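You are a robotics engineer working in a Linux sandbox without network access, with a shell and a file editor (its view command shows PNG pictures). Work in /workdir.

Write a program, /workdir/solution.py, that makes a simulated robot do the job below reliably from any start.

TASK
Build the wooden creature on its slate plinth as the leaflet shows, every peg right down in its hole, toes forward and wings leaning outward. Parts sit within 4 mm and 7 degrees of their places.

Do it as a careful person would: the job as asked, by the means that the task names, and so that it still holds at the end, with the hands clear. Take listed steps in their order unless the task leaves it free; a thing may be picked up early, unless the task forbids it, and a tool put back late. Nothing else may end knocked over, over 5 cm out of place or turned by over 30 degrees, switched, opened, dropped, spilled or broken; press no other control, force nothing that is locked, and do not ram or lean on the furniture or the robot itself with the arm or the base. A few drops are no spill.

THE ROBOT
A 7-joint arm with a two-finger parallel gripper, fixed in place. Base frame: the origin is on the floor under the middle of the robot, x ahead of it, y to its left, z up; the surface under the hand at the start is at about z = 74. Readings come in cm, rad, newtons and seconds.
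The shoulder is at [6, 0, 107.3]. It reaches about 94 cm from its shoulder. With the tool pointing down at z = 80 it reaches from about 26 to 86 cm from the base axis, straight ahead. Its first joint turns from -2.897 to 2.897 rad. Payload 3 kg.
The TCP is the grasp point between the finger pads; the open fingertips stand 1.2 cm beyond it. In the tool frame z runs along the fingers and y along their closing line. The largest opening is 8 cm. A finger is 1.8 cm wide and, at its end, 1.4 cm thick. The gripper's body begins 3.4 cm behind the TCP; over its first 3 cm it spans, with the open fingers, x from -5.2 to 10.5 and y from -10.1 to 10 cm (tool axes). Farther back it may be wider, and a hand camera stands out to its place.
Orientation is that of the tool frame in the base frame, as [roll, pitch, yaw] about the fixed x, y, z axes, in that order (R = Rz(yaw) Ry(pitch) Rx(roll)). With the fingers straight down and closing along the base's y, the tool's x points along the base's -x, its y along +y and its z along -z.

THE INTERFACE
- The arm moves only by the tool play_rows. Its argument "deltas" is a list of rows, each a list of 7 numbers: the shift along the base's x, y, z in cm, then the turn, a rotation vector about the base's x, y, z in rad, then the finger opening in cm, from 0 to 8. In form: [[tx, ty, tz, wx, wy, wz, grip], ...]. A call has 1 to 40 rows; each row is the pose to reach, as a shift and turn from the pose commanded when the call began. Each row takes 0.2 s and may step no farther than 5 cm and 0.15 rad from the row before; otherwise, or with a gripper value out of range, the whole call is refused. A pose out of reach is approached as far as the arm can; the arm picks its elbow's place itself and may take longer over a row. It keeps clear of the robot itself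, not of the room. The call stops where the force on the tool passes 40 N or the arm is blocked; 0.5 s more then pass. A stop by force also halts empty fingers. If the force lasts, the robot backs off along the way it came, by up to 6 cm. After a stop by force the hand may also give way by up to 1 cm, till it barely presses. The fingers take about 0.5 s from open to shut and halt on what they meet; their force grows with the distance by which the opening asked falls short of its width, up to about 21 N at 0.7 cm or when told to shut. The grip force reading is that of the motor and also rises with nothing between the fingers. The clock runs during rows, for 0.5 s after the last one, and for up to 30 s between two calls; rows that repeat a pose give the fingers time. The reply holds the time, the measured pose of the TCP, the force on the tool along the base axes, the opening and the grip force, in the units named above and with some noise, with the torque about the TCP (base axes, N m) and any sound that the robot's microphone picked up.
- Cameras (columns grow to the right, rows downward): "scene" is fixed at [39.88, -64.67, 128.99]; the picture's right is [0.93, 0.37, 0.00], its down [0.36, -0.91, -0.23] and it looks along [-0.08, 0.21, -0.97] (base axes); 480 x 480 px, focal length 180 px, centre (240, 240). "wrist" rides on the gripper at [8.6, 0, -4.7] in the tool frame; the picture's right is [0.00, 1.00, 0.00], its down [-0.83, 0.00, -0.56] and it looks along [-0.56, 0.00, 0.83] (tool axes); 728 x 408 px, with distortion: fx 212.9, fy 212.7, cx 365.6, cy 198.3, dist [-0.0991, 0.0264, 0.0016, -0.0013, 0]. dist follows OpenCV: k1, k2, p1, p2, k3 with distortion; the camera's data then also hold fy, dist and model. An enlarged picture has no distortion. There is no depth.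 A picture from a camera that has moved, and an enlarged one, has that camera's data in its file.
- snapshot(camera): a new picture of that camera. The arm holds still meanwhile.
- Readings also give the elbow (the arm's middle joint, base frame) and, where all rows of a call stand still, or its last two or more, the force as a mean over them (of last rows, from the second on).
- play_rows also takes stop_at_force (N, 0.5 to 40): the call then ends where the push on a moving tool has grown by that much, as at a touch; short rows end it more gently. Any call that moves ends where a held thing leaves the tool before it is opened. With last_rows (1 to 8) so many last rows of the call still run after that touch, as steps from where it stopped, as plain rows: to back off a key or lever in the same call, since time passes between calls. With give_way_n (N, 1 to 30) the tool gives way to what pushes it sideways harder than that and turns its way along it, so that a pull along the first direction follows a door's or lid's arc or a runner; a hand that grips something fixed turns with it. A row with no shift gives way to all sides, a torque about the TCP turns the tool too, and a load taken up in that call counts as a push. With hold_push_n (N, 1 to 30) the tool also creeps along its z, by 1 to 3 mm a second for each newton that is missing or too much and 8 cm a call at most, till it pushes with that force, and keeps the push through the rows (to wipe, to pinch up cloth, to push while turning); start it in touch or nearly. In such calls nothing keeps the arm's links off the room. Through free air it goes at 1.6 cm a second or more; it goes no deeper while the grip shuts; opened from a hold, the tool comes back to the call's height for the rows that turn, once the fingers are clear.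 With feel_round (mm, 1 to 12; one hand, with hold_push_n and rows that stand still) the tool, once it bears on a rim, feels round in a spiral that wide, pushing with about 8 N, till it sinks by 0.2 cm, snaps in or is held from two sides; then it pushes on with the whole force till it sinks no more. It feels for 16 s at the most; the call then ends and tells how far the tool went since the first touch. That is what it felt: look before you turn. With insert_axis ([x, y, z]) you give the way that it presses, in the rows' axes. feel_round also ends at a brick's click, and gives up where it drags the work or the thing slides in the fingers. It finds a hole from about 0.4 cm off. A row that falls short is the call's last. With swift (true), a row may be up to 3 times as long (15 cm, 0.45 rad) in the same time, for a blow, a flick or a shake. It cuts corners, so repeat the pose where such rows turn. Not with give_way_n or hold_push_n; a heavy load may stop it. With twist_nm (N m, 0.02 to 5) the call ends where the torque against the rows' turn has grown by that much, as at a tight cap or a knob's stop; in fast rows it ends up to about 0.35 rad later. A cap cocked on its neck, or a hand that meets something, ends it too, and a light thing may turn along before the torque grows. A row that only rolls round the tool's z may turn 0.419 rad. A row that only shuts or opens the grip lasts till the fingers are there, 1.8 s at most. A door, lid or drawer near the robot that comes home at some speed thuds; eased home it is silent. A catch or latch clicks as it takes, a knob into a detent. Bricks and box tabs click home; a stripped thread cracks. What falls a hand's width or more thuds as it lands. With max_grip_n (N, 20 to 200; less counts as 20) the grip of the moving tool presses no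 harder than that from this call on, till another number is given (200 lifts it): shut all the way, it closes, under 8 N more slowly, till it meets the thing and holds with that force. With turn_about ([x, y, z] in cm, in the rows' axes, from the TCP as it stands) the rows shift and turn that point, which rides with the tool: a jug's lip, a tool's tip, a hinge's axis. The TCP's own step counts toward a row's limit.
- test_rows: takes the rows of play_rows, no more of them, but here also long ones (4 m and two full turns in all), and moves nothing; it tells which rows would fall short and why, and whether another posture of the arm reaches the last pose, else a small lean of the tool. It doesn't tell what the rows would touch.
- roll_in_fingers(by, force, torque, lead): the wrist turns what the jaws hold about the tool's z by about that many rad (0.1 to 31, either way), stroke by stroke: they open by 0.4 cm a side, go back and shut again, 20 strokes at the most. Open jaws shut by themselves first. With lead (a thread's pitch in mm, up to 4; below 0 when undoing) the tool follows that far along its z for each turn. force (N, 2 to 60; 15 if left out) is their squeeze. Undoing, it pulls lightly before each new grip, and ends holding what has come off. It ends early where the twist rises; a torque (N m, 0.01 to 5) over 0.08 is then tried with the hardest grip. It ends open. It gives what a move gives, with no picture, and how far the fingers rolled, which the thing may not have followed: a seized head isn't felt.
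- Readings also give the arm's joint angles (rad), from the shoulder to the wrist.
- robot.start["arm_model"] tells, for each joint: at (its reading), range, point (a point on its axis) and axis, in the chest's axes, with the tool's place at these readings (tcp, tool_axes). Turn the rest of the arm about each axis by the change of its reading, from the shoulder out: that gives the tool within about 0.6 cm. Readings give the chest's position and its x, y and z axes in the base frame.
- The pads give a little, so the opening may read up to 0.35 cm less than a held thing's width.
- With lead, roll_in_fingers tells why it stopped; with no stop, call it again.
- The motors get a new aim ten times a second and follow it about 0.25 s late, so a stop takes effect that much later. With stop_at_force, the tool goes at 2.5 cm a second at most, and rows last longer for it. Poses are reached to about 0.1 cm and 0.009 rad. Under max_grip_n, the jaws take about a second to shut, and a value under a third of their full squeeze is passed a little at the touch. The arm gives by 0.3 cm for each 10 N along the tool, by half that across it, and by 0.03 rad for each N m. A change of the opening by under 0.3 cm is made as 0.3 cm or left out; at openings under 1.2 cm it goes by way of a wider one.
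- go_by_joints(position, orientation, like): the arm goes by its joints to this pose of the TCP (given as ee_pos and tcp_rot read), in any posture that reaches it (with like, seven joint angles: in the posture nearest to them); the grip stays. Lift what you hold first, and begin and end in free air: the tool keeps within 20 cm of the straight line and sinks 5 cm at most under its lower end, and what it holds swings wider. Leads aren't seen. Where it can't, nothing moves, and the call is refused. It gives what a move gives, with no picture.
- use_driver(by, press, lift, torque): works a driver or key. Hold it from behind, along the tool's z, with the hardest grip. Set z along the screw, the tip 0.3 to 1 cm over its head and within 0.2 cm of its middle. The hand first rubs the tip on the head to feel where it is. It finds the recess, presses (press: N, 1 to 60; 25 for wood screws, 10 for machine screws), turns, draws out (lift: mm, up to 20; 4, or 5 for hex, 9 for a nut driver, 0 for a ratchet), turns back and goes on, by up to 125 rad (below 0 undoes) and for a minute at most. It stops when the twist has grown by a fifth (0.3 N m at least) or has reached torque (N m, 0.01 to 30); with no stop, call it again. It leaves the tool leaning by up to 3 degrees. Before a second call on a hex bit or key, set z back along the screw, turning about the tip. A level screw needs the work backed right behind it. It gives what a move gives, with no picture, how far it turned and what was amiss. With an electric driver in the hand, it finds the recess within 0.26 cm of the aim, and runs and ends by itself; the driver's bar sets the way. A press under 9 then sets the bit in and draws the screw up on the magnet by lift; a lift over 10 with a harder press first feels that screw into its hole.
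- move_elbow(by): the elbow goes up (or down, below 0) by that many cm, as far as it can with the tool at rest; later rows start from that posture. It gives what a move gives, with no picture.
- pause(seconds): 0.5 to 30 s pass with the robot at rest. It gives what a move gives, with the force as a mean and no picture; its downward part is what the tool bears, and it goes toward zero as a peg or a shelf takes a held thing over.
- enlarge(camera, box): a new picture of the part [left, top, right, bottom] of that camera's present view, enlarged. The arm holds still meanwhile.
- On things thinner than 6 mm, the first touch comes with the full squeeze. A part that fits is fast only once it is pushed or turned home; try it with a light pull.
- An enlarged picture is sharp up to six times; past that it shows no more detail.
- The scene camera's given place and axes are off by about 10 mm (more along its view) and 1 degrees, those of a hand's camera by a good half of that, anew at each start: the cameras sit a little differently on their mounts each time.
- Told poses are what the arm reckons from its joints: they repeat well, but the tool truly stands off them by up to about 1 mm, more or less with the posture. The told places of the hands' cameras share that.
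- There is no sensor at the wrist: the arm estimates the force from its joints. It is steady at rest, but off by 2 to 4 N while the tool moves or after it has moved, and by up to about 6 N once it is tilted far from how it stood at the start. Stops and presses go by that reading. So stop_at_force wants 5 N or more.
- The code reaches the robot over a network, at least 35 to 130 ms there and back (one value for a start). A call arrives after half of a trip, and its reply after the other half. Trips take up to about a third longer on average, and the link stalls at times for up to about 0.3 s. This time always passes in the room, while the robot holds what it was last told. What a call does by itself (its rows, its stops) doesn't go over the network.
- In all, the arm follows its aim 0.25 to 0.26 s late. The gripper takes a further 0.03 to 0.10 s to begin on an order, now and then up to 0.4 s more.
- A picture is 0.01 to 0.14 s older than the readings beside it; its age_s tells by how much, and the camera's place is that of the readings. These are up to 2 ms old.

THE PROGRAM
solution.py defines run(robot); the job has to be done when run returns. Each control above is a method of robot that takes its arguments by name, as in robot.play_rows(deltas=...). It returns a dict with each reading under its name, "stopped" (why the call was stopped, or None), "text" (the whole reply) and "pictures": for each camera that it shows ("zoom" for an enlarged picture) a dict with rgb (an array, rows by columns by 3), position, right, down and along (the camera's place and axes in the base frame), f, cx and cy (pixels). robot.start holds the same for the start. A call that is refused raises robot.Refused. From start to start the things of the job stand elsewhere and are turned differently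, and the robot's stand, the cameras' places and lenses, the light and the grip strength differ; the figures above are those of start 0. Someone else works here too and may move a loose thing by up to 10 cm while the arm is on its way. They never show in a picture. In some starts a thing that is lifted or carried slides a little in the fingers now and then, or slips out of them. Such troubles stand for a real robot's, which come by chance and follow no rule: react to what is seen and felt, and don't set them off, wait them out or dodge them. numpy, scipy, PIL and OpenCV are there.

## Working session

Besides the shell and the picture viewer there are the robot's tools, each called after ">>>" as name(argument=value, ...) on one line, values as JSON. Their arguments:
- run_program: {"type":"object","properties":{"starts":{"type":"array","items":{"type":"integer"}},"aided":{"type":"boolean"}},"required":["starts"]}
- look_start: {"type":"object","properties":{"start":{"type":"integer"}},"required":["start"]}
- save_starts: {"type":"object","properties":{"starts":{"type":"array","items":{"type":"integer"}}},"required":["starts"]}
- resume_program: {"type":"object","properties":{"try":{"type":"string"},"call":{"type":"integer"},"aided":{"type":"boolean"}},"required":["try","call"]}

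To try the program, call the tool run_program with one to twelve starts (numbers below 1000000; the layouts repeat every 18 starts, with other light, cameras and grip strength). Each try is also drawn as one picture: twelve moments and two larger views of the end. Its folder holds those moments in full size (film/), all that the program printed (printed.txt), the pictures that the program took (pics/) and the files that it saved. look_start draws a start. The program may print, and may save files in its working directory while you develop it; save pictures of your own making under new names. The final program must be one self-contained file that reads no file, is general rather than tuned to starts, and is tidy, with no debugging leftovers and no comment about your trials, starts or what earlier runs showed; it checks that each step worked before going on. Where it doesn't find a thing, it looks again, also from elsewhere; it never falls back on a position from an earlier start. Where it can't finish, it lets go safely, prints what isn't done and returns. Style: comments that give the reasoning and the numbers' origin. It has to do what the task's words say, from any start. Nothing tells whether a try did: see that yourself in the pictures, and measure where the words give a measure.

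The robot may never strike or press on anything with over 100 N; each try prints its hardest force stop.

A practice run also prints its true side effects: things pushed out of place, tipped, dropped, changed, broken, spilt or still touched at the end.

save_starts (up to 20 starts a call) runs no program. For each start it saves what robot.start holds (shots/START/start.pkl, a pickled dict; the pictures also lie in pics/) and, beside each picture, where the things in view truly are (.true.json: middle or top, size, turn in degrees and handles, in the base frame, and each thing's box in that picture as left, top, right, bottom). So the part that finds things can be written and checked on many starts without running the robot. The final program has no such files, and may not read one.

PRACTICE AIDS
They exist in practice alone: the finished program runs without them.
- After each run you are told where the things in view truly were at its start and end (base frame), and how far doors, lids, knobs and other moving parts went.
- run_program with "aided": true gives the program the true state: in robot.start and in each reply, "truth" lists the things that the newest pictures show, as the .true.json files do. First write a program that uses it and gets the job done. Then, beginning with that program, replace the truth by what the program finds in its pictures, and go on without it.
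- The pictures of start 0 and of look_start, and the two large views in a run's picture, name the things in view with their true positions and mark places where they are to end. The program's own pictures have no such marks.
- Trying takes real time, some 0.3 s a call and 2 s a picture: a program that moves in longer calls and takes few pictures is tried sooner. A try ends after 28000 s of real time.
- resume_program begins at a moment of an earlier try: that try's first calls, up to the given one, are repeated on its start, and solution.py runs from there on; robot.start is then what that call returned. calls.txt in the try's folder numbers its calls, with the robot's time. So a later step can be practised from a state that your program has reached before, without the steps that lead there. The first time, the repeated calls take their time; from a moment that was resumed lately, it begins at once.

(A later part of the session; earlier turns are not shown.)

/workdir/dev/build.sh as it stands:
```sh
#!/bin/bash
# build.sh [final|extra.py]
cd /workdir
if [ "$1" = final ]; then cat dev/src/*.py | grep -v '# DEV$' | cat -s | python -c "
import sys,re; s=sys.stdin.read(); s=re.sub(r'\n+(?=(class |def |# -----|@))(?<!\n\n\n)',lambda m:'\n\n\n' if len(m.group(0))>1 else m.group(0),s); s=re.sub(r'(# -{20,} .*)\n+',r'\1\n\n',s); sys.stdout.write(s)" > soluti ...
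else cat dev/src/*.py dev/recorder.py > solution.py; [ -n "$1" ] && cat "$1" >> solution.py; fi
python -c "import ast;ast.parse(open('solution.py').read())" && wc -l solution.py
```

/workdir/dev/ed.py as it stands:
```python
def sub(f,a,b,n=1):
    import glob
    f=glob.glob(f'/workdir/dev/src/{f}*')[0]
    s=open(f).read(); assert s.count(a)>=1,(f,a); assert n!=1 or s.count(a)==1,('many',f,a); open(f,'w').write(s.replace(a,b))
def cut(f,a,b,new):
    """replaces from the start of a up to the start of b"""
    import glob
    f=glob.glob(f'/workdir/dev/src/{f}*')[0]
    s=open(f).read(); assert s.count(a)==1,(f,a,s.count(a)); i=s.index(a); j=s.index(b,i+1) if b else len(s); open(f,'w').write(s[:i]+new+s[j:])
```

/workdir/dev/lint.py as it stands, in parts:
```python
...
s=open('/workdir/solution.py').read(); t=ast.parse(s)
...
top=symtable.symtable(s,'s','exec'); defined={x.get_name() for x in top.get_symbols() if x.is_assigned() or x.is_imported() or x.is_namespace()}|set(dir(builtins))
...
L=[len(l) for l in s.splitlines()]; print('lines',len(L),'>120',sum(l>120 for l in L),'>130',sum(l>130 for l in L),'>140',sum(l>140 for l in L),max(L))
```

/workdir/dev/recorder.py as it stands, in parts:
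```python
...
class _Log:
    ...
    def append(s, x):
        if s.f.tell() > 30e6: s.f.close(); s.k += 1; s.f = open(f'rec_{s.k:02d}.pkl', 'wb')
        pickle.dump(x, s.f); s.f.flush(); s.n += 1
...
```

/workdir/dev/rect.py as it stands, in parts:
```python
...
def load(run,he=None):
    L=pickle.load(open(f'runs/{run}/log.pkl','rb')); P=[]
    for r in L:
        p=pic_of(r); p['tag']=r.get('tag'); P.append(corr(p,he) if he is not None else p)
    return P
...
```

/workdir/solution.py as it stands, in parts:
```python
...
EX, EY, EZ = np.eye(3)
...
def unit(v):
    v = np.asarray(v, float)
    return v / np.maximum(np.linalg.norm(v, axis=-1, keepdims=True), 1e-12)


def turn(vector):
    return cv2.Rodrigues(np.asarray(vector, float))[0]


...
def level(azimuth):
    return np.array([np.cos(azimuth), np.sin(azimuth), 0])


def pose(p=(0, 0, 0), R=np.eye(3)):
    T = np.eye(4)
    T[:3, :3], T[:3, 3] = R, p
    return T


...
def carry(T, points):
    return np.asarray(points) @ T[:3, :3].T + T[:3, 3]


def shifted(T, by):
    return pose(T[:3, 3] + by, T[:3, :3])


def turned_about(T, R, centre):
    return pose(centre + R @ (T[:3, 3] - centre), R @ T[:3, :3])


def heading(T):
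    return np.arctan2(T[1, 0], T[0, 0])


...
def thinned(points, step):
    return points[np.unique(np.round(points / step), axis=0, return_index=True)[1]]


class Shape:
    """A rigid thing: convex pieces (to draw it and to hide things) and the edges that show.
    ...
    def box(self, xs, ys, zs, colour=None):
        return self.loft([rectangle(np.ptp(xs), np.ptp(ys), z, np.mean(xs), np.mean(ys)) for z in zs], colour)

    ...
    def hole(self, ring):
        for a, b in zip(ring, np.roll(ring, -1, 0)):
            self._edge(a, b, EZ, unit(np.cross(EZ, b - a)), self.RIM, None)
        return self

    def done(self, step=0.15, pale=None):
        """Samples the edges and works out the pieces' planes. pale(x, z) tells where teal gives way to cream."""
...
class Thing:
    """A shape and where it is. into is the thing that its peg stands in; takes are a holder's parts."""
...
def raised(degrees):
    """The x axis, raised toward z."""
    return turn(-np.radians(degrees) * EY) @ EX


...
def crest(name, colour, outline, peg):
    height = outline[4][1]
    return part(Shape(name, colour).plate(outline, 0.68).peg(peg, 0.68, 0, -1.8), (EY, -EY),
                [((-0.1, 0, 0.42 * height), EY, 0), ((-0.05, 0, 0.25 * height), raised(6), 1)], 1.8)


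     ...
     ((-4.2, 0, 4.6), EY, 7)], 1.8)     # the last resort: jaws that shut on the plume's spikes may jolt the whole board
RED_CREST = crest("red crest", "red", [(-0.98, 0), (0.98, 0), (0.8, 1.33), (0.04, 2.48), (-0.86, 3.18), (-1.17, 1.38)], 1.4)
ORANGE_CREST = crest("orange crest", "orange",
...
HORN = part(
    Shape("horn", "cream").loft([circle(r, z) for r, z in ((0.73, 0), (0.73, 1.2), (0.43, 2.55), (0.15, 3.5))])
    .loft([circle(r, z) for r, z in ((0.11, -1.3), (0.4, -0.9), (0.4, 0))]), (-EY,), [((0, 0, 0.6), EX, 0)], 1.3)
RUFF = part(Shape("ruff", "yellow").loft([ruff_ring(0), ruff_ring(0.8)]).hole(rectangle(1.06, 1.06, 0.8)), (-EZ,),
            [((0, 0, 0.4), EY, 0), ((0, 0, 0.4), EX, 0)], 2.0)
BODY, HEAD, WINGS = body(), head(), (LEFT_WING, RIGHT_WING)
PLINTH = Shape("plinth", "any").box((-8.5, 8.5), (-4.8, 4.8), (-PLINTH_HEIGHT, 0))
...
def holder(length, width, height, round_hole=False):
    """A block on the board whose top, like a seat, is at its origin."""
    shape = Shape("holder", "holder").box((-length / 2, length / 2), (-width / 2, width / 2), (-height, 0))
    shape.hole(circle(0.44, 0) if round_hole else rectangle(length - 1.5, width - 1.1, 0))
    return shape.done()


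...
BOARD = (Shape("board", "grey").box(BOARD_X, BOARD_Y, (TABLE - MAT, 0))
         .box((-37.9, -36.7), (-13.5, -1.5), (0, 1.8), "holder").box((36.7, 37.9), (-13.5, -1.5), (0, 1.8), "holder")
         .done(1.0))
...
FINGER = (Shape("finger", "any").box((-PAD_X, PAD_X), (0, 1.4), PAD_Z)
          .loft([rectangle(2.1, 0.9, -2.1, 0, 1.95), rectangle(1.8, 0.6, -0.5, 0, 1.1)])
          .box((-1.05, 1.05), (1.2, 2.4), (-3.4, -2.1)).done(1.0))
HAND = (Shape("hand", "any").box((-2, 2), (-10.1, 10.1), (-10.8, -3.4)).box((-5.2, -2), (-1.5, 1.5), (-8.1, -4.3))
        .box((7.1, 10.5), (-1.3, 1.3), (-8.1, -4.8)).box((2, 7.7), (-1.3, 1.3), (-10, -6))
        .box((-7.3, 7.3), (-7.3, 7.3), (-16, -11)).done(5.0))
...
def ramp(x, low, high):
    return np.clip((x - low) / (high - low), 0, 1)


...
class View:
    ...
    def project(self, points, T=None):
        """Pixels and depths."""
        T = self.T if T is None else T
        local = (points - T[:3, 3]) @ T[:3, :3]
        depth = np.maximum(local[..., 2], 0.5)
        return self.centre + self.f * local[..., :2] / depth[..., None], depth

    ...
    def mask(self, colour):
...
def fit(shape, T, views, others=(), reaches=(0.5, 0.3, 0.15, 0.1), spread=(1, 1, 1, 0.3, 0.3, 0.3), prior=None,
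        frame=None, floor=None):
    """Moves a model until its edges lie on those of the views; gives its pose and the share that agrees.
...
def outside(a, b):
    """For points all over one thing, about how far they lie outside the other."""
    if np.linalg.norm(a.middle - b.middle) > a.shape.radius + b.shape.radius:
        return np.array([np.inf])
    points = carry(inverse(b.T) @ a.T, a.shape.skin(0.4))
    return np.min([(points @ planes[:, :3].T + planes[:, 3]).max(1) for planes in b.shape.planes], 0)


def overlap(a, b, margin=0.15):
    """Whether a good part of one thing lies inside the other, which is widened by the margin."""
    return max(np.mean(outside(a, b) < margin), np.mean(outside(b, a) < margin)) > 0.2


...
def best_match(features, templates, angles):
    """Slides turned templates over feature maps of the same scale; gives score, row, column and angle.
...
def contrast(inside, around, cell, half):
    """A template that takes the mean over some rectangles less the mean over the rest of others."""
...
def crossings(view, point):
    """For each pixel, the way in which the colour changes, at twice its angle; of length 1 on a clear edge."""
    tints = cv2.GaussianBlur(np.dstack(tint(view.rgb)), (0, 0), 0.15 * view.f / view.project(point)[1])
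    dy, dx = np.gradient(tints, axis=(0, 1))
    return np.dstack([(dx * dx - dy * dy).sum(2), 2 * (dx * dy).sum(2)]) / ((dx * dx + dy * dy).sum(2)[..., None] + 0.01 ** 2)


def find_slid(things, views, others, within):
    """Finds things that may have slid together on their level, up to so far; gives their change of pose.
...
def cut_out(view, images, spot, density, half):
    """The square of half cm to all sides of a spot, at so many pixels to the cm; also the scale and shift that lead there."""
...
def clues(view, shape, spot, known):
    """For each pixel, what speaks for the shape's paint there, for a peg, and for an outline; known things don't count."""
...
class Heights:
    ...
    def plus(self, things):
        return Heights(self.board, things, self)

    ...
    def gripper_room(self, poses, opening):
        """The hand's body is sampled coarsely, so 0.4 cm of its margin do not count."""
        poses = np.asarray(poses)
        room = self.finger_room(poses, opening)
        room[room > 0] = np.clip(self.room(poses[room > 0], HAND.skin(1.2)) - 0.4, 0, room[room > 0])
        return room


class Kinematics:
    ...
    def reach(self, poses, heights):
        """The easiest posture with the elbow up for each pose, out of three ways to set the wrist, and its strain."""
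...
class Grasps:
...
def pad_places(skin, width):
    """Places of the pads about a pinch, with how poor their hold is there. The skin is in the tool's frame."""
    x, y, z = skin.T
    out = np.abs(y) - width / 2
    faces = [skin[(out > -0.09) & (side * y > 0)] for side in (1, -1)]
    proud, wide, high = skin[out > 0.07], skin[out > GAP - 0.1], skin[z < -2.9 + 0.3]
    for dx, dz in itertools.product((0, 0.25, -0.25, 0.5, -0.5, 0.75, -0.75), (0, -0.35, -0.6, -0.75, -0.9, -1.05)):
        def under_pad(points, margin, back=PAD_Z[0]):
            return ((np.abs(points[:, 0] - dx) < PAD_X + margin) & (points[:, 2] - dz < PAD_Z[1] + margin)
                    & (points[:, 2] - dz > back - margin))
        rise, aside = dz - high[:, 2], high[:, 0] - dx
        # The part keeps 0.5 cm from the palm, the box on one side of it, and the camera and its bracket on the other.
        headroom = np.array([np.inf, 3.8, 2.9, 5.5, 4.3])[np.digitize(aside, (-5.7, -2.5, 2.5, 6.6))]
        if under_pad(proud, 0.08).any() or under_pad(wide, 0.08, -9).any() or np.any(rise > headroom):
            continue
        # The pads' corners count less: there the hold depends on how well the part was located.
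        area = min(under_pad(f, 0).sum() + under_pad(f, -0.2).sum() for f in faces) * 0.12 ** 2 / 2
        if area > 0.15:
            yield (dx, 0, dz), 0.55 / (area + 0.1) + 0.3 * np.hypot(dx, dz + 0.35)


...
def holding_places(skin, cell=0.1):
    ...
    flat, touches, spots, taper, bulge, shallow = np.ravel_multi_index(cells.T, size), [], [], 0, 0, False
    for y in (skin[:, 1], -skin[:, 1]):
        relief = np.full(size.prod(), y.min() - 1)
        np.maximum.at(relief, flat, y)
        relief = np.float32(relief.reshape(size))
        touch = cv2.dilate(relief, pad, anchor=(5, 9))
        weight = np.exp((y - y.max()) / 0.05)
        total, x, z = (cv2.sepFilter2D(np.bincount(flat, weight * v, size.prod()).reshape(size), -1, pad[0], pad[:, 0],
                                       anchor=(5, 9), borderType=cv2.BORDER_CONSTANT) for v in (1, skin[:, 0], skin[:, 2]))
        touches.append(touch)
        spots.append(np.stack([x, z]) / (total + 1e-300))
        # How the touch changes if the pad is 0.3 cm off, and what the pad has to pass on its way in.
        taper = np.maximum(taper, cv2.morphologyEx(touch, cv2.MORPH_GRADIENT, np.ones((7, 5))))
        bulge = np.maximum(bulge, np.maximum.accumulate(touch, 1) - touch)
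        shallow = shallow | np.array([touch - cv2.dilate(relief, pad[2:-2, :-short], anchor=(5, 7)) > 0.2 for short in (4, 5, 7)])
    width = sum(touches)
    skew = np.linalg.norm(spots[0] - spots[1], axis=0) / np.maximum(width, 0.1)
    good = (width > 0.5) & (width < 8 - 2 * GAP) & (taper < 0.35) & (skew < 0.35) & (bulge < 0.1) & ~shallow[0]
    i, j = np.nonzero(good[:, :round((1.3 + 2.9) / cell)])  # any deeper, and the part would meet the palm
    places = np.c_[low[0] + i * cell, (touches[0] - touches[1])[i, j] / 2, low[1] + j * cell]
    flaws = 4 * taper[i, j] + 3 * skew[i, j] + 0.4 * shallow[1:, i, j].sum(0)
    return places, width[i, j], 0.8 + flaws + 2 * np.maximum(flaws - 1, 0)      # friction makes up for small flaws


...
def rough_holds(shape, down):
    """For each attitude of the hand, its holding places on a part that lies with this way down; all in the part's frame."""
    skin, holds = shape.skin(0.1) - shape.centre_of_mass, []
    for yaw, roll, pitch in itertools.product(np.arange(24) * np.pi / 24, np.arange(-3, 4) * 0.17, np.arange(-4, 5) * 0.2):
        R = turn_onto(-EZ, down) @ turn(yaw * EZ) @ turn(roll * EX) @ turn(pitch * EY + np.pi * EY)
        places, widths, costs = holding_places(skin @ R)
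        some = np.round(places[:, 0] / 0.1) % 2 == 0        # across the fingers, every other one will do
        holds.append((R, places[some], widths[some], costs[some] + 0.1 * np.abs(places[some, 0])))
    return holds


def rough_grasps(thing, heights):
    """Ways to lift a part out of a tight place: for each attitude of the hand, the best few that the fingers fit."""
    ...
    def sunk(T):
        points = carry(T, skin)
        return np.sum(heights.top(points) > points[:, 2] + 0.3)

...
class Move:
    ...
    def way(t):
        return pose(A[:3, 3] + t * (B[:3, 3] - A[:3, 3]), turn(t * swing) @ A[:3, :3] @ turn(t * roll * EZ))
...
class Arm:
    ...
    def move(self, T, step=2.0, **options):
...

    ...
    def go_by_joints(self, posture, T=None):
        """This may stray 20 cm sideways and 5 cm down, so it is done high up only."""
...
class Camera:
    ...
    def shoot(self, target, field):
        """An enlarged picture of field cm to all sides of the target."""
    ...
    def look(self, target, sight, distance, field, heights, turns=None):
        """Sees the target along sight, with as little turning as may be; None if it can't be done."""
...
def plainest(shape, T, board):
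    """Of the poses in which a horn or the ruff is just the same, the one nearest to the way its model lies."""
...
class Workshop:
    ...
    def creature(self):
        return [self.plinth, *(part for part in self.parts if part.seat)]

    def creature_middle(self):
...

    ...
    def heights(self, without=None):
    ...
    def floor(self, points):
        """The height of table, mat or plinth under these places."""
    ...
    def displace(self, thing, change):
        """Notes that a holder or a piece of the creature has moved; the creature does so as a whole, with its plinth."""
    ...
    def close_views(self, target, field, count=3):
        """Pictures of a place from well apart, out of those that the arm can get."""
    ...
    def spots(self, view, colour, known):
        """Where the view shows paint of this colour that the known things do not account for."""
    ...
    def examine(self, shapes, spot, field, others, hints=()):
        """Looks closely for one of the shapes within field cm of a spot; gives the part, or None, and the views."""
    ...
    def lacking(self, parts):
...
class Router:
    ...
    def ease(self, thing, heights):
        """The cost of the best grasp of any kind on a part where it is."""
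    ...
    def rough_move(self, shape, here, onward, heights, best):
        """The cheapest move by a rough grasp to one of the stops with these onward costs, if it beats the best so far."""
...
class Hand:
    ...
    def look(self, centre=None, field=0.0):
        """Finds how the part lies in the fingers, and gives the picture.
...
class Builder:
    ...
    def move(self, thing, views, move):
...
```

```bash
cd /workdir/dev; cp -r src src_bak_039; cp ../solution.py /tmp/before.py; cat > /tmp/wrap.txt <<'EOF'
@10:265
        whole.edges += [(*carry(T, [a, b]), T[:3, :3] @ n1, T[:3, :3] @ n2, *rest)
                        for a, b, n1, n2, *rest in thing.shape.edges]
@20:33
                    (-0.2, 4.2, normal, 0), (-1.0, 5.6, normal, 0),
                    (0, 0.9, EX, 0.4), (-1.1, 3.9, raised(7), 0.4))], 1.8)
@20:106
RED_CREST = crest("red crest", "red",
                  [(-0.98, 0), (0.98, 0), (0.8, 1.33), (0.04, 2.48), (-0.86, 3.18), (-1.17, 1.38)], 1.4)
@30:82
                # Its hue is nearly the table's, only less red by about 0.05; it holds more blue than what is around it.
@30:87
                bluer = cv2.morphologyEx(np.log(rgb[..., 2] + 10), cv2.MORPH_TOPHAT, np.ones((size, size)))
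                like *= ramp(bluer, 0.07, 0.17)
@30:105
                cv2.fillConvexPoly(image, np.round(outline).astype(np.int32),
                                   int(bare or colour not in ("peg", "pale")))
@30:223
            normal_matrix = J.T @ (robust[:, None] * J) + np.diag(stiffness)
            pull = J.T @ (robust * e) - stiffness * gone
@30:282
    steps = np.arange(-round(half / cell), round(half / cell) + 1) * cell
    grid = np.stack(np.meshgrid(steps, steps, indexing="ij"), -1)
@30:309
                                     contrast([plinth], [(-12, 12, -9, 7.5)], 1.0, 50)),
                                    np.radians(np.arange(0, 360, 3)))
@30:318
    score, i, j, angle = best_match([dark], [contrast(holes, [(-6, 6.5, -3.3, 3.3)], 0.15, 7.5)],
                                    np.arange(-7, 8) * 0.035)
@30:326
    return (np.dstack([(dx * dx - dy * dy).sum(2), 2 * (dx * dy).sum(2)])
            / ((dx * dx + dy * dy).sum(2)[..., None] + 0.01 ** 2))
@30:344
            x, y = unit(view.project(points + shape.samples["along"][k] @ turned[:3, :3].T)[0]
                        - view.project(points)[0]).T
@30:349
    starts = [T] + [shifted(turned_about(T, turn(turns[k // len(shifts)] * EZ), middle), shifts[k % len(shifts)])
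                    for k in peaks]
@30:384
    """The square of half cm to all sides of a spot, at so many pixels to the cm; also its scale and shift."""
@30:393
    """A small drawing of the shape, with 1 for pegs, 2 for its main paint and 3 for cream, and its corner's place."""
@30:399
        cv2.fillConvexPoly(image, np.round(16 * (outline - corner)).astype(np.int32),
                           {"peg": 1, "pale": 3}.get(colour, 2), shift=4)
@30:433
    """For each pixel, what speaks for the shape's paint, for a peg, and for an outline; known things don't count."""
@30:441
    # Where a known thing may be in front, the wrong colour says little. An outline has far fewer pixels than a face.
    peg, against = view.mask("peg"), 1 - 0.75 * hidden
@30:443
                      6 * crossings(view, spot) * (1 - edges[..., None])])
@30:447
    """For a part that may rest at any attitude and height near the spot, the poses that suit all views best.
@30:451
    images = [clues(view, shape, spot, known) for view in views]
    skin = thinned(shape.skin(0.4), shape.radius / 3) - shape.middle
@30:452
    # 2000 attitudes leave gaps of about 10 degrees; the first round only narrows the place down.
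    for count in (300, 2000):
@30:454
        squares = [(view, view.project(places)[0] - view.project(spot)[0],
                    *cut_out(view, [image], spot, 4, 1.5 * (within + shape.radius)))
@30:465
            gaps, loose = (places[..., 2:] + points[:, 2] - heights.top(places[:, :1] + points, layer)[:, None]
                           for layer in (0, 3))
@40:45
        i, j = (np.clip((local[..., k] - float(self.LOW[k])) / self.CELL, 0, int(self.SIZE[k]) - 1).astype(np.int32)
                for k in (0, 1))
@40:115
        self.tool = pose(axes @ model["tcp"] + chest,
                         Rotation.from_matrix(axes @ np.array(model["tool_axes"]).T).as_matrix())
@40:179
    """How far above its place a part in a rough grasp may have to be let go. A crest slides down into its hole."""
@40:258
                                       anchor=(5, 9), borderType=cv2.BORDER_CONSTANT)
                       for v in (1, skin[:, 0], skin[:, 2]))
@40:264
        shallow = shallow | np.array([touch - cv2.dilate(relief, pad[2:-2, :-short], anchor=(5, 7)) > 0.2
                                      for short in (4, 5, 7)])
@40:276
    """For each attitude of the hand, its holding places on a part that lies with this way down, in the part's frame."""
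@40:278
    for yaw, roll, pitch in itertools.product(
            np.arange(24) * np.pi / 24, np.arange(-3, 4) * 0.17, np.arange(-4, 5) * 0.2):
@40:313
    """A finger pushes a part at this point without slipping; gives the way gone and the pose, every 0.5 cm up to 5 cm.
@40:329
        T = next((step for step in steps if sunk(step) <= sunk(thing.T)), None)     # held back, it turns less
        point = point + 0.5 * way
@40:368
            _, first, same = np.unique(np.c_[spin, grasps.ways[grasp], band],
                                       axis=0, return_index=True, return_inverse=True)
@40:388
        self.risk = grasps.costs[k] + here.costs[k] if np.isfinite(self.cost) else np.inf       # of the taking alone
@50:108
        hanging = np.vstack([HAND.corners, FINGER.corners]
                            + [carry(load.T, load.shape.corners) for load in [self.load] if load])
@50:132
                    cost = (strains.max() + strains[-1]) / 2 + effort + 0.2 * ways[1].angle
                    options.append((cost, ways, q is raised))
@50:176
            ways = ((EZ, -T[:3, 2], inward, inward + EZ, aside, -aside, 0 * EZ) if room
                    else [EZ if self.load else -T[:3, 2]])
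@50:181
            parent, poses = map(np.array, zip(*[(k, step) for k, path in enumerate(paths)
                                                for step in steps(path[-1], rooms[k])]))
@50:184
            left = (np.maximum(110 - poses[:, 2, 3], 0)
                    + 10 * np.maximum(np.arccos(np.clip(-poses[:, 2, 2], -1, 1)) - 0.6, 0)
@50:190
                if (there[k] and costs[k] < np.inf and rooms[k] >= min(before[k], 0.5)
                        and place not in seen and len(kept) < 10):
@50:242
            if not (self.go_by_joints(posture, way[0])
                    or all(map(self.go_by_joints, upright)) and self.go_by_joints(posture, way[0])):
@60:63
        anywhere = Shape("parts", "any").box((-50, 50), (-30, 40), (0, 10.5)).done(10.0)
        return self.heights().plus([Thing(anywhere, self.board)])
@60:94
        for yaw, pitch, azimuth, tilt in (
                (0, 0, 1.2, 0.6), (0, 0, -1.2, 0.6), (0, -0.3, 0, 0.85), (1.5, 0, 1.5, 0.3),
@60:95
                (1.5, 0.5, 0, 0.3), (-1.5, 0.4, -1.5, 0), (-1.5, -0.25, -1.5, 0.7), (0, 0, 0, 0.4)):
@60:110
        """Notes that a holder or a piece of the creature has moved; the creature moves as one with its plinth."""
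@60:119
        for things, others, within in ((self.creature(), [], 10),
                                       ([Thing(BOARD, self.board), *self.holders], self.creature(), 6)):
@60:123
            # Less than 0.4 cm may be the error of these far views.
            if np.linalg.norm(carry(change, corners) - corners, axis=1).max() > 0.4:
@60:127
            views = self.close_views(self.creature_middle(), 11)
            self.displace(self.plinth, find_slid(self.creature(), views, [], 0.6))
@60:136
            views.append(self.camera.look(target, sight, 28, 15, heights, turns)
                         or self.camera.look(target, sight, 28, 15, heights))
@60:205
            T, agree = fit(guess.shape, guess.T, views, others, reaches, (0.2, 0.2, 0.07, 0.02, 0.02, 0.04),
                           frame=guess.T)
@60:211
            gap = min([(skin[:, 2] - self.furniture.top(skin)).min(),
                       *(outside(thing, other).min() for other in others)])
@60:239
        """Adds the lacking parts of a colour that the views show clearly; gives the two likeliest other spots."""
@60:251
            if (score > 0.5 and thing.shape in self.lacking(self.parts)
                    and not any(overlap(thing, other) for other in self.parts)):
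@60:258
            if all(np.linalg.norm((spot - place)[:2]) > radius
                   for place, radius in known + [(other, 5) for other in doubtful]):
@70:66
        """The part with its centre of mass so high over a spot, turned each of eight ways that there is room for."""
@70:91
        """The cheapest move by a rough grasp to one of the stops with these onward costs, or else the best so far."""
@70:93
            # The grasp's flaws tell again when a peg is set in.
            rest = onward[stop] + bool(stop.into) * (here.grasps.costs + 0.3)
@70:119
        if lying and not any(np.isfinite(onward[stop]) for stop in lying):      # only rough grasps lead on from there
@70:120
            grasps = rough_grasps(Thing(shape, lying[0].T), heights)
            upright = {stop: onward[stop] for stop in stops if stop.into}
@70:122
                laid = self.start(Thing(shape, stop.T), heights, grasps)
                first[stop] = self.rough_move(shape, laid, upright, heights, none).cost
@70:129
                       and np.linalg.norm(other.middle - thing.middle) < 20),
                      key=lambda o: np.linalg.norm(o.middle - thing.middle))

@70:131
            left = [t for t in (shop.plinth, *shop.parts) if t not in (thing, *some)]
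            return self.ease(thing, shop.furniture.plus(left))
@70:149
                np.arange(8) * np.pi / 4, (0, 0.3, -0.3, 0.55, -0.55), np.unique(shop.floor(skin)),
                ((0, 0), (8, 4.7), (8, -4.7))):
@70:154
                stands += [(tools[k], opening, tips[k])
                           for k in np.flatnonzero(heights.gripper_room(tools, opening) > 0.1)]
@70:182
                        few = np.unique(ends[:, :3, 0].round(2), axis=0, return_index=True)[1]  # one of each attitude
@70:183
                        costs = np.maximum(*(self.kinematics.reach(poses, around)[1]
                                             for poses in (tools[some[few]], ends[few]))) / 2
@70:194
        strokes = sorted((stroke for stroke in self.strokes(thing, around) if np.isfinite(stroke.cost)),
                         key=lambda s: s.cost)
@70:195
        strokes = [stroke._replace(ease=min(self.ease(Thing(thing.shape, stroke.T), around), 10))
                   for stroke in strokes[:40]]
@80:92
        view = self.camera.shoot(carry(prior, self.shape.middle) if centre is None else centre,
                                 max(self.shape.radius + 1, field))
@80:107
            starts = [shifted(turned_about(prior, turn(angle * closing), arm.T[:3, 3]), x * aside + z * down)
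                      for x, z, angle in ((0, 0.4, 0), (0, 0.9, 0), (0, -0.5, 0), (0.5, 0.2, 0), (-0.5, 0.2, 0),
@80:108
                                          (0, 0.2, 0.2), (0, 0.2, -0.2))]
@80:110
                starts += [turned_about(prior, turn(angle * axis), arm.T[:3, 3])
                           for angle in (0.5, -0.5, 0.25, -0.25) for axis in arm.T[:3, :3].T]
@80:134
        T, agree = fit(bearer.shape, bearer.T, [view], others, (0.25, 0.15, 0.1), (0.1, 0.1, 0.07, 0.005, 0.005, 0.01),
                       frame=self.move.goal)
@80:137
            found, more = max((fit(bearer.shape, shifted(bearer.T, 0.6 * level(azimuth)), [view], others,
@80:138
                                   (0.5, 0.25, 0.15, 0.1), (0.5, 0.5, 0.02, 0.005, 0.005, 0.03), frame=self.move.goal)
@90:22
        bearer = next(thing for thing in self.shop.things()
                      if thing.shape is bearer and (thing.seat or bearer is PLINTH))
@90:28
        shapes = ([shape for shape in WINGS if shape in shop.lacking(shop.creature()[1:])] if thing.shape in WINGS
                  else [thing.shape])
@90:31
        hints = [Thing(thing.shape, thing.T @ pose(R=turn(k * np.pi / 6 * EZ)), thing.into) for k in spins]
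@90:32
        seen, views = shop.examine(shapes, thing.middle, thing.shape.radius + 1.5, shop.things(without=thing), hints)
@90:49
                                  (0.3, 0.3, 0.6, 0.1, 0.1, 0.1), frame=start)
                              for start in (goal, thing.T)), key=lambda f: f[1])
@90:120
        """Moves a part to where it can be taken in its turn. If it only makes room for another, it takes no holder."""
@90:157
        """Looks the creature over from the top down. A part that bears nothing and sits amiss is to be redone."""
@90:164
                T, agree = fit(thing.shape, thing.T, views, shop.things(without=thing), (0.25, 0.15),
                               (0.2, 0.2, 0.2, 0.03, 0.03, 0.03))
@90:196
                    # A part that is still lacking might hide a built one.
                    if not thing or thing.shape not in shop.lacking(shop.parts):
@90:212
            # The last two come from a picture or a fit that was useless.
            except (Trouble, self.arm.robot.Refused, ValueError, cv2.error) as trouble:
EOF
python - <<'EOF'
import glob,re,collections
ed=collections.defaultdict(dict)
for m in re.finditer(r'^@(\d\d):(\d+)\n(.*?)(?=^@\d\d:|\Z)',open('/tmp/wrap.txt').read(),re.S|re.M): ed[m[1]][int(m[2])]=m[3]
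for f,d in ed.items():
    p=glob.glob(f'/workdir/dev/src/{f}*')[0]; L=open(p).read().splitlines(True)
    for k,v in d.items(): L[k-1]=v
    open(p,'w').write(''.join(L))
EOF
cat > e.py <<'EOF'
from ed import *
sub('40','    x, y, z = skin.T\n    out =','    _, y, z = skin.T\n    out =')
EOF
PYTHONPATH=. python e.py; cd ..; dev/build.sh final; python dev/lint.py; python - <<'EOF'
import ast,difflib
a,b=(ast.unparse(ast.parse(open(f).read())).splitlines() for f in('/tmp/before.py','/workdir/solution.py'))
for l in difflib.unified_diff(a,b,n=0,lineterm=''):
    if not l.startswith('@@') and '"""' not in l: print(l[0],l[1:].strip()[:220])
EOF
```

```text
2609 solution.py
unused def run
undefined top self
undefined top points
undefined top layer
undefined top cells
lines 2609 >120 0 >130 0 >140 0 120
- --
+ ++
- like *= ramp(cv2.morphologyEx(np.log(rgb[..., 2] + 10), cv2.MORPH_TOPHAT, np.ones((size, size))), 0.07, 0.17)
+ bluer = cv2.morphologyEx(np.log(rgb[..., 2] + 10), cv2.MORPH_TOPHAT, np.ones((size, size)))
+ like *= ramp(bluer, 0.07, 0.17)
- normal_matrix, pull = (J.T @ (robust[:, None] * J) + np.diag(stiffness), J.T @ (robust * e) - stiffness * gone)
+ normal_matrix = J.T @ (robust[:, None] * J) + np.diag(stiffness)
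+ pull = J.T @ (robust * e) - stiffness * gone
- grid = np.stack(np.meshgrid(*[np.arange(-round(half / cell), round(half / cell) + 1) * cell] * 2, indexing='ij'), -1)
+ steps = np.arange(-round(half / cell), round(half / cell) + 1) * cell
+ grid = np.stack(np.meshgrid(steps, steps, indexing='ij'), -1)
- images, skin = ([clues(view, shape, spot, known) for view in views], thinned(shape.skin(0.4), shape.radius / 3) - shape.middle)
+ images = [clues(view, shape, spot, known) for view in views]
+ skin = thinned(shape.skin(0.4), shape.radius / 3) - shape.middle
- x, y, z = skin.T
+ _, y, z = skin.T
- T, point = (next((step for step in steps if sunk(step) <= sunk(thing.T)), None), point + 0.5 * way)
+ T = next((step for step in steps if sunk(step) <= sunk(thing.T)), None)
+ point = point + 0.5 * way
- options.append(((strains.max() + strains[-1]) / 2 + effort + 0.2 * ways[1].angle, ways, q is raised))
+ cost = (strains.max() + strains[-1]) / 2 + effort + 0.2 * ways[1].angle
+ options.append((cost, ways, q is raised))
- return self.heights().plus([Thing(Shape('parts', 'any').box((-50, 50), (-30, 40), (0, 10.5)).done(10.0), self.board)])
+ anywhere = Shape('parts', 'any').box((-50, 50), (-30, 40), (0, 10.5)).done(10.0)
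+ return self.heights().plus([Thing(anywhere, self.board)])
- self.displace(self.plinth, find_slid(self.creature(), self.close_views(self.creature_middle(), 11), [], 0.6))
+ views = self.close_views(self.creature_middle(), 11)
+ self.displace(self.plinth, find_slid(self.creature(), views, [], 0.6))
- grasps, upright = (rough_grasps(Thing(shape, lying[0].T), heights), {stop: onward[stop] for stop in stops if stop.into})
+ grasps = rough_grasps(Thing(shape, lying[0].T), heights)
+ upright = {stop: onward[stop] for stop in stops if stop.into}
- first[stop] = self.rough_move(shape, self.start(Thing(shape, stop.T), heights, grasps), upright, heights, none).cost
+ laid = self.start(Thing(shape, stop.T), heights, grasps)
+ first[stop] = self.rough_move(shape, laid, upright, heights, none).cost
- return self.ease(thing, shop.furniture.plus([t for t in (shop.plinth, *shop.parts) if t not in (thing, *some)]))
+ left = [t for t in (shop.plinth, *shop.parts) if t not in (thing, *some)]
+ return self.ease(thing, shop.furniture.plus(left))
- seen, views = shop.examine(shapes, thing.middle, thing.shape.radius + 1.5, shop.things(without=thing), [Thing(thing.shape, thing.T @ pose(R=turn(k * np.pi / 6 * EZ)), thing.into) for k in spins])
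+ hints = [Thing(thing.shape, thing.T @ pose(R=turn(k * np.pi / 6 * EZ)), thing.into) for k in spins]
+ seen, views = shop.examine(shapes, thing.middle, thing.shape.radius + 1.5, shop.things(without=thing), hints)
```

```bash
cd /workdir; OMP_NUM_THREADS=1 python - <<'EOF'
from solution import *
board=pose((58,7,74.6),turn(-1.6*EZ))
for a in (0,1.5,3,-1.5,-2.2):
  for f in (0,np.pi):
    T=pose((1,2,3),turn(a*EZ)@turn(f*EX)); P=plainest(RUFF,T,board); print(a,f>0,round(heading(P),2),P[2,2].round(2),np.abs(carry(P,RUFF.middle)-carry(T,RUFF.middle)).max().round(4))
T=pose((1,2,3),turn((1.2,.7,.3))); print((-plainest(HORN,T,board)[2,:3]).round(2),HORN.rests[0].round(2))
EOF
rm -rf __pycache__; dev/build.sh; df -h /workdir | tail -1; du -sh runs; free -m | head -2
```

```text
0 False -1.57 1.0 0.0
0 True -1.57 1.0 0.0
1.5 False -1.64 1.0 0.0
1.5 True -1.64 1.0 0.0
3 False -1.71 1.0 0.0
3 True -1.71 1.0 0.0
-1.5 False -1.5 1.0 0.0
-1.5 True -1.5 1.0 0.0
-2.2 False -2.2 1.0 0.0
-2.2 True -2.2 1.0 0.0
[ 0.15 -0.97 -0.19] [ 0.16 -0.99 -0.  ]
2728 solution.py
/dev/vda        252G  5.6G   76G   7% /
4.0G	runs
               total        used        free      shared  buff/cache   available
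Mem:            3987         399        3466          13         361        3587
```

>>> run_program(starts=[87,93,101,106,107,109])

```text
start 87: the program ran to its end; ended at 1202 s after 904 calls; force stops 0; side effects: none; picture: runs/040_start87/film.png
truly, at the start (base frame, cm): slim front leg middle [71.5, 0.1, 75.3], turned -130.0 degrees; slim front leg middle [61.2, 15.9, 75.3], turned 156.0 degrees; big hind leg middle [67.7, -18.7, 78.0], turned 86.0 degrees; big hind leg middle [68.2, -10.5, 78.0], turned -11.0 degrees; creature body middle [56.0, -23.5, 77.1], turned -90.0 degrees; creature neck middle [72.7, 15.6, 75.8], turned 150.0 degrees; plumed tail middle [75.0, -18.8, 79.7], turned -90.0 degrees; red crest middle [65.0, -35.1, 77.1], turned -90.0 degrees; orange crest middle [56.0, -35.6, 76.6], turned -90.0 degrees; left wing middle [81.5, -28.0, 74.6], turned -134.0 degrees; right wing middle [62.3, 26.1, 75.1], turned -13.0 degrees; yellow ruff middle [56.0, 22.5, 75.9], turned -90.0 degrees; creature head middle [45.4, 12.0, 75.7], turned -136.0 degrees; cream horn middle [55.3, 16.1, 75.3], turned 165.0 degrees; slate plinth middle [58.5, -3.0, 75.9], turned -90.0 degrees; model parts board middle [66.0, -3.0, 75.2], turned -90.0 degrees
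truly, at the end (base frame, cm): big hind leg middle [57.0, -6.4, 79.4], turned -90.0 degrees; creature body middle [58.5, -3.1, 84.3], turned -90.0 degrees; creature neck middle [58.5, 2.0, 88.5], turned -90.0 degrees; plumed tail middle [58.5, -10.7, 90.0], turned -90.0 degrees; red crest middle [58.5, -3.8, 87.5], turned -90.0 degrees; orange crest middle [58.5, -5.9, 87.0], turned -90.0 degrees; left wing middle [55.7, -3.7, 89.8], turned -90.0 degrees; right wing middle [61.3, -3.7, 89.8], turned -90.0 degrees; yellow ruff middle [58.5, 3.0, 90.4], turned -90.0 degrees; creature head middle [58.5, 4.4, 92.4], turned -90.0 degrees; cream horn middle [59.5, 2.7, 95.3], turned -138.0 degrees; cream horn middle [57.4, 2.8, 95.3], turned 42.0 degrees; slate plinth middle [58.5, -3.0, 75.9], turned -90.0 degrees; model parts board middle [66.0, -3.0, 75.2], turned -90.0 degrees; creature leaflet middle [93.1, 3.1, 87.3], turned -90.0 degrees
The creature is built.
wall 1151 cpu 105 MB 338

start 93: the program ran to its end; ended at 1177 s after 999 calls; force stops 0; side effects: none; picture: runs/040_start93/film.png
truly, at the start (base frame, cm): slim front leg middle [67.7, -4.1, 75.3], turned 49.0 degrees; slim front leg middle [70.9, 30.9, 75.3], turned 29.0 degrees; big hind leg middle [74.8, 9.9, 78.0], turned -25.0 degrees; big hind leg middle [80.1, -15.8, 78.0], turned -43.0 degrees; creature body middle [56.0, -13.6, 77.1], turned -90.0 degrees; creature neck middle [70.7, 23.5, 75.8], turned -2.0 degrees; plumed tail middle [75.0, -8.8, 79.7], turned -90.0 degrees; red crest middle [65.0, -25.1, 77.1], turned -90.0 degrees; orange crest middle [56.0, -25.6, 76.6], turned -90.0 degrees; left wing middle [76.0, -2.6, 74.9], turned -138.0 degrees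; right wing middle [64.1, 34.8, 75.7], turned 0.0 degrees; yellow ruff middle [56.0, 32.5, 75.9], turned -90.0 degrees; creature head middle [44.1, 33.5, 75.7], turned -77.0 degrees; cream horn middle [60.8, 27.7, 75.3], turned -61.0 degrees
truly, at the end (base frame, cm): big hind leg middle [57.0, 3.6, 79.4], turned -90.0 degrees; creature body middle [58.5, 7.0, 84.3], turned -90.0 degrees; plumed tail middle [58.5, -0.7, 90.0], turned -90.0 degrees; red crest middle [58.5, 6.3, 87.5], turned -89.0 degrees; orange crest middle [58.5, 4.1, 87.0], turned -90.0 degrees; left wing middle [55.7, 6.2, 89.8], turned -90.0 degrees; right wing middle [61.3, 6.3, 89.8], turned -90.0 degrees; yellow ruff middle [58.5, 12.9, 90.4], turned -89.0 degrees; creature head middle [58.4, 14.4, 92.4], turned -89.0 degrees; cream horn middle [59.5, 12.7, 95.3], turned -24.0 degrees; cream horn middle [57.4, 12.6, 95.3], turned 161.0 degrees; slate plinth middle [58.5, 7.0, 75.9], turned -90.0 degrees; model parts board middle [66.0, 7.0, 75.2], turned -90.0 degrees; creature leaflet middle [93.5, 12.0, 87.3], turned -90.0 degrees
The creature is built.
wall 1120 cpu 115 MB 336

start 101: the program ran to its end; ended at 1316 s after 1022 calls; force stops 0; side effects: none; picture: runs/040_start101/film.png
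truly, at the start (base frame, cm): slim front leg middle [71.4, -3.9, 75.3], turned -171.0 degrees; slim front leg middle [68.7, 36.7, 74.7], turned -100.0 degrees; big hind leg middle [69.7, 2.1, 78.0], turned -124.0 degrees; big hind leg middle [77.8, 0.5, 78.0], turned 45.0 degrees; creature body middle [56.0, -23.5, 77.1], turned -90.0 degrees; creature neck middle [72.6, 16.1, 75.8], turned -18.0 degrees; plumed tail middle [75.0, -18.8, 79.7], turned -90.0 degrees; red crest middle [65.0, -35.1, 77.1], turned -90.0 degrees; orange crest middle [56.0, -35.5, 76.6], turned -90.0 degrees; left wing middle [72.1, -30.1, 76.1], turned -107.0 degrees; right wing middle [77.5, 25.3, 75.1], turned 150.0 degrees; yellow ruff middle [56.0, 22.5, 75.9], turned -90.0 degrees; creature head middle [49.7, 35.4, 76.1], turned -82.0 degrees; cream horn middle [59.1, 28.0, 75.3], turned 141.0 degrees; cream horn middle [70.9, 26.9, 75.3], turned -134.0 degrees; slate plinth middle [58.5, -3.0, 75.9], turned -90.0 degrees
truly, at the end (base frame, cm): creature body middle [58.5, -3.0, 84.3], turned -89.0 degrees; creature neck middle [58.5, 2.0, 88.5], turned -89.0 degrees; plumed tail middle [58.6, -10.7, 90.0], turned -89.0 degrees; red crest middle [58.5, -3.8, 87.5], turned -89.0 degrees; orange crest middle [58.5, -5.8, 87.0], turned -89.0 degrees; left wing middle [55.7, -3.7, 89.8], turned -89.0 degrees; right wing middle [61.3, -3.7, 89.8], turned -90.0 degrees; yellow ruff middle [58.5, 3.0, 90.4], turned -89.0 degrees; creature head middle [58.5, 4.5, 92.4], turned -89.0 degrees; cream horn middle [57.5, 2.7, 95.3], turned -6.0 degrees; cream horn middle [59.6, 2.8, 95.3], turned -52.0 degrees; slate plinth middle [58.5, -3.0, 75.9], turned -90.0 degrees; model parts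 board middle [66.0, -3.0, 75.2], turned -90.0 degrees
Setback: the front leg is no longer where it was
The creature is built.
wall 1252 cpu 138 MB 341

start 106: the program ran to its end; ended at 1605 s after 1127 calls; force stops 0; side effects: none; picture: runs/040_start106/film.png
truly, at the start (base frame, cm): slim front leg middle [44.9, -58.6, 75.3], turned 120.0 degrees; slim front leg middle [69.0, -45.1, 75.3], turned -110.0 degrees; big hind leg middle [54.0, -49.4, 78.0], turned -125.0 degrees; big hind leg middle [41.8, -50.5, 78.0], turned 45.0 degrees; creature body middle [22.9, -56.3, 77.1], turned -135.0 degrees; creature neck middle [77.7, -35.0, 75.8], turned 21.0 degrees; plumed tail middle [39.7, -66.4, 79.7], turned -135.0 degrees; red crest middle [21.1, -70.8, 77.1], turned -135.0 degrees; left wing middle [28.6, -73.0, 76.0], turned -139.0 degrees; right wing middle [76.0, -23.2, 75.6], turned -29.0 degrees; yellow ruff middle [55.5, -23.7, 75.9], turned -135.0 degrees; creature head middle [37.3, -13.5, 75.7], turned 22.0 degrees; folded red t-shirt middle [2.5, -82.3, 77.1], turned -134.0 degrees; folded red t-shirt middle [3.5, -82.8, 75.0], turned -136.0 degrees
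truly, at the end (base frame, cm): slim front leg middle [41.1, -39.4, 79.4], turned -135.0 degrees; big hind leg middle [37.9, -46.9, 79.4], turned -135.0 degrees; big hind leg middle [35.8, -44.8, 79.4], turned -135.0 degrees; creature body middle [39.3, -43.4, 84.3], turned -135.0 degrees; creature neck middle [42.8, -39.9, 88.5], turned -135.0 degrees; plumed tail middle [33.8, -48.9, 90.0], turned -135.0 degrees; red crest middle [38.8, -43.9, 87.5], turned -135.0 degrees; orange crest middle [37.3, -45.4, 87.0], turned -135.0 degrees; left wing middle [36.8, -41.9, 89.8], turned -135.0 degrees; right wing middle [40.7, -45.9, 89.8], turned -135.0 degrees; yellow ruff middle [43.5, -39.3, 90.4], turned -135.0 degrees; creature head middle [44.5, -38.2, 92.4], turned -135.0 degrees; cream horn middle [44.0, -40.2, 95.3], turned 173.0 degrees; cream horn middle [42.5, -38.7, 95.3], turned -8.0 degrees; slate plinth middle [39.3, -43.4, 75.9], turned -135.0 degrees; model parts board middle [44.6, -48.8, 75.2], turned -135.0 degrees
Setback: the arm finds no way in
Setback: the right wing does not go into its hole
The creature is built.
wall 1754 cpu 152 MB 355

start 107: the program ran to its end; ended at 1249 s after 933 calls; force stops 0; side effects: none; picture: runs/040_start107/film.png
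truly, at the start (base frame, cm): slim front leg middle [75.1, 0.4, 75.3], turned 85.0 degrees; slim front leg middle [70.3, 36.1, 75.3], turned -86.0 degrees; big hind leg middle [69.3, -3.0, 78.0], turned 49.0 degrees; big hind leg middle [71.5, 10.2, 78.0], turned -10.0 degrees; creature body middle [56.0, -13.6, 77.1], turned -90.0 degrees; creature neck middle [70.4, 40.9, 75.8], turned -69.0 degrees; plumed tail middle [75.0, -8.8, 79.7], turned -90.0 degrees; red crest middle [65.0, -25.1, 77.1], turned -90.0 degrees; left wing middle [72.6, -15.5, 74.9], turned -34.0 degrees; right wing middle [81.5, 44.8, 75.2], turned -61.0 degrees; yellow ruff middle [56.0, 32.5, 75.9], turned -90.0 degrees; creature head middle [38.8, 32.5, 75.7], turned -122.0 degrees; cream horn middle [49.3, 21.2, 74.7], turned -78.0 degrees; cream horn middle [77.7, 28.1, 75.3], turned -96.0 degrees
truly, at the end (base frame, cm): big hind leg middle [60.0, 3.6, 79.4], turned -91.0 degrees; big hind leg middle [57.0, 3.6, 79.4], turned -91.0 degrees; creature body middle [58.5, 7.0, 84.3], turned -90.0 degrees; creature neck middle [58.5, 12.0, 88.5], turned -90.0 degrees; plumed tail middle [58.5, -0.7, 90.0], turned -90.0 degrees; red crest middle [58.5, 6.3, 87.5], turned -90.0 degrees; orange crest middle [58.5, 4.2, 87.0], turned -90.0 degrees; left wing middle [55.7, 6.3, 89.8], turned -90.0 degrees; right wing middle [61.3, 6.4, 89.8], turned -90.0 degrees; yellow ruff middle [58.5, 13.0, 90.4], turned -90.0 degrees; creature head middle [58.5, 14.5, 92.4], turned -90.0 degrees; cream horn middle [57.4, 12.8, 95.3], turned -33.0 degrees; cream horn middle [59.6, 12.8, 95.3], turned -20.0 degrees; slate plinth middle [58.5, 7.0, 75.9], turned -90.0 degrees; model parts board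 middle [66.0, 7.0, 75.2], turned -90.0 degrees; creature leaflet middle [93.5, 12.0, 87.3], turned -90.0 degrees
The creature is built.
wall 1195 cpu 114 MB 338

start 109: the program ran to its end; ended at 1914 s after 1338 calls; force stops 1, the hardest at 40 N; side effects: none; picture: runs/040_start109/film.png
truly, at the start (base frame, cm): slim front leg middle [70.0, 7.7, 75.3], turned 116.0 degrees; slim front leg middle [82.6, 42.2, 75.0], turned -170.0 degrees; big hind leg middle [65.8, 18.2, 78.0], turned 94.0 degrees; big hind leg middle [79.8, -5.1, 78.0], turned -34.0 degrees; creature body middle [56.0, -8.5, 77.1], turned -90.0 degrees; creature neck middle [68.6, 37.1, 75.8], turned 179.0 degrees; plumed tail middle [75.0, -3.8, 79.7], turned -90.0 degrees; red crest middle [65.0, -20.1, 77.1], turned -90.0 degrees; left wing middle [70.1, -15.9, 74.9], turned 0.0 degrees; right wing middle [71.7, 50.9, 75.0], turned -135.0 degrees; yellow ruff middle [56.0, 37.5, 75.9], turned -90.0 degrees; creature head middle [55.5, 50.8, 76.1], turned -138.0 degrees; cream horn middle [45.2, 26.7, 74.7], turned 67.0 degrees; cream horn middle [79.4, 48.4, 75.3], turned 46.0 degrees; slate plinth middle [58.5, 12.0, 75.9], turned -90.0 degrees; model parts board middle [66.0, 12.0, 75.2], turned -90.0 degrees
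truly, at the end (base frame, cm): slim front leg middle [57.1, 16.2, 79.4], turned -90.0 degrees; big hind leg middle [57.1, 8.6, 79.4], turned -90.0 degrees; creature body middle [58.6, 12.0, 84.3], turned -90.0 degrees; plumed tail middle [58.6, 4.3, 90.0], turned -90.0 degrees; red crest middle [58.6, 11.3, 87.5], turned -90.0 degrees; orange crest middle [58.6, 9.2, 87.0], turned -90.0 degrees; left wing middle [55.7, 11.3, 89.8], turned -90.0 degrees; right wing middle [61.4, 11.4, 89.8], turned -90.0 degrees; yellow ruff middle [58.6, 18.0, 90.4], turned -89.0 degrees; creature head middle [58.5, 19.5, 92.4], turned -89.0 degrees; cream horn middle [57.5, 17.8, 95.3], turned 57.0 degrees; cream horn middle [59.6, 17.8, 95.3], turned -21.0 degrees; slate plinth middle [58.6, 12.1, 75.9], turned -90.0 degrees; model parts board middle [66.0, 12.1, 75.2], turned -90.0 degrees
Setback: the arm was stopped on its way (stopped in row 5: the held thing left the tool; the commanded pose is now the measured one)
Setback: the hand was jolted as it closed on the red crest
Setback: the arm finds no way
Setback: the left wing did not come up freely
The creature is built.
wall 1770 cpu 332 MB 440
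```

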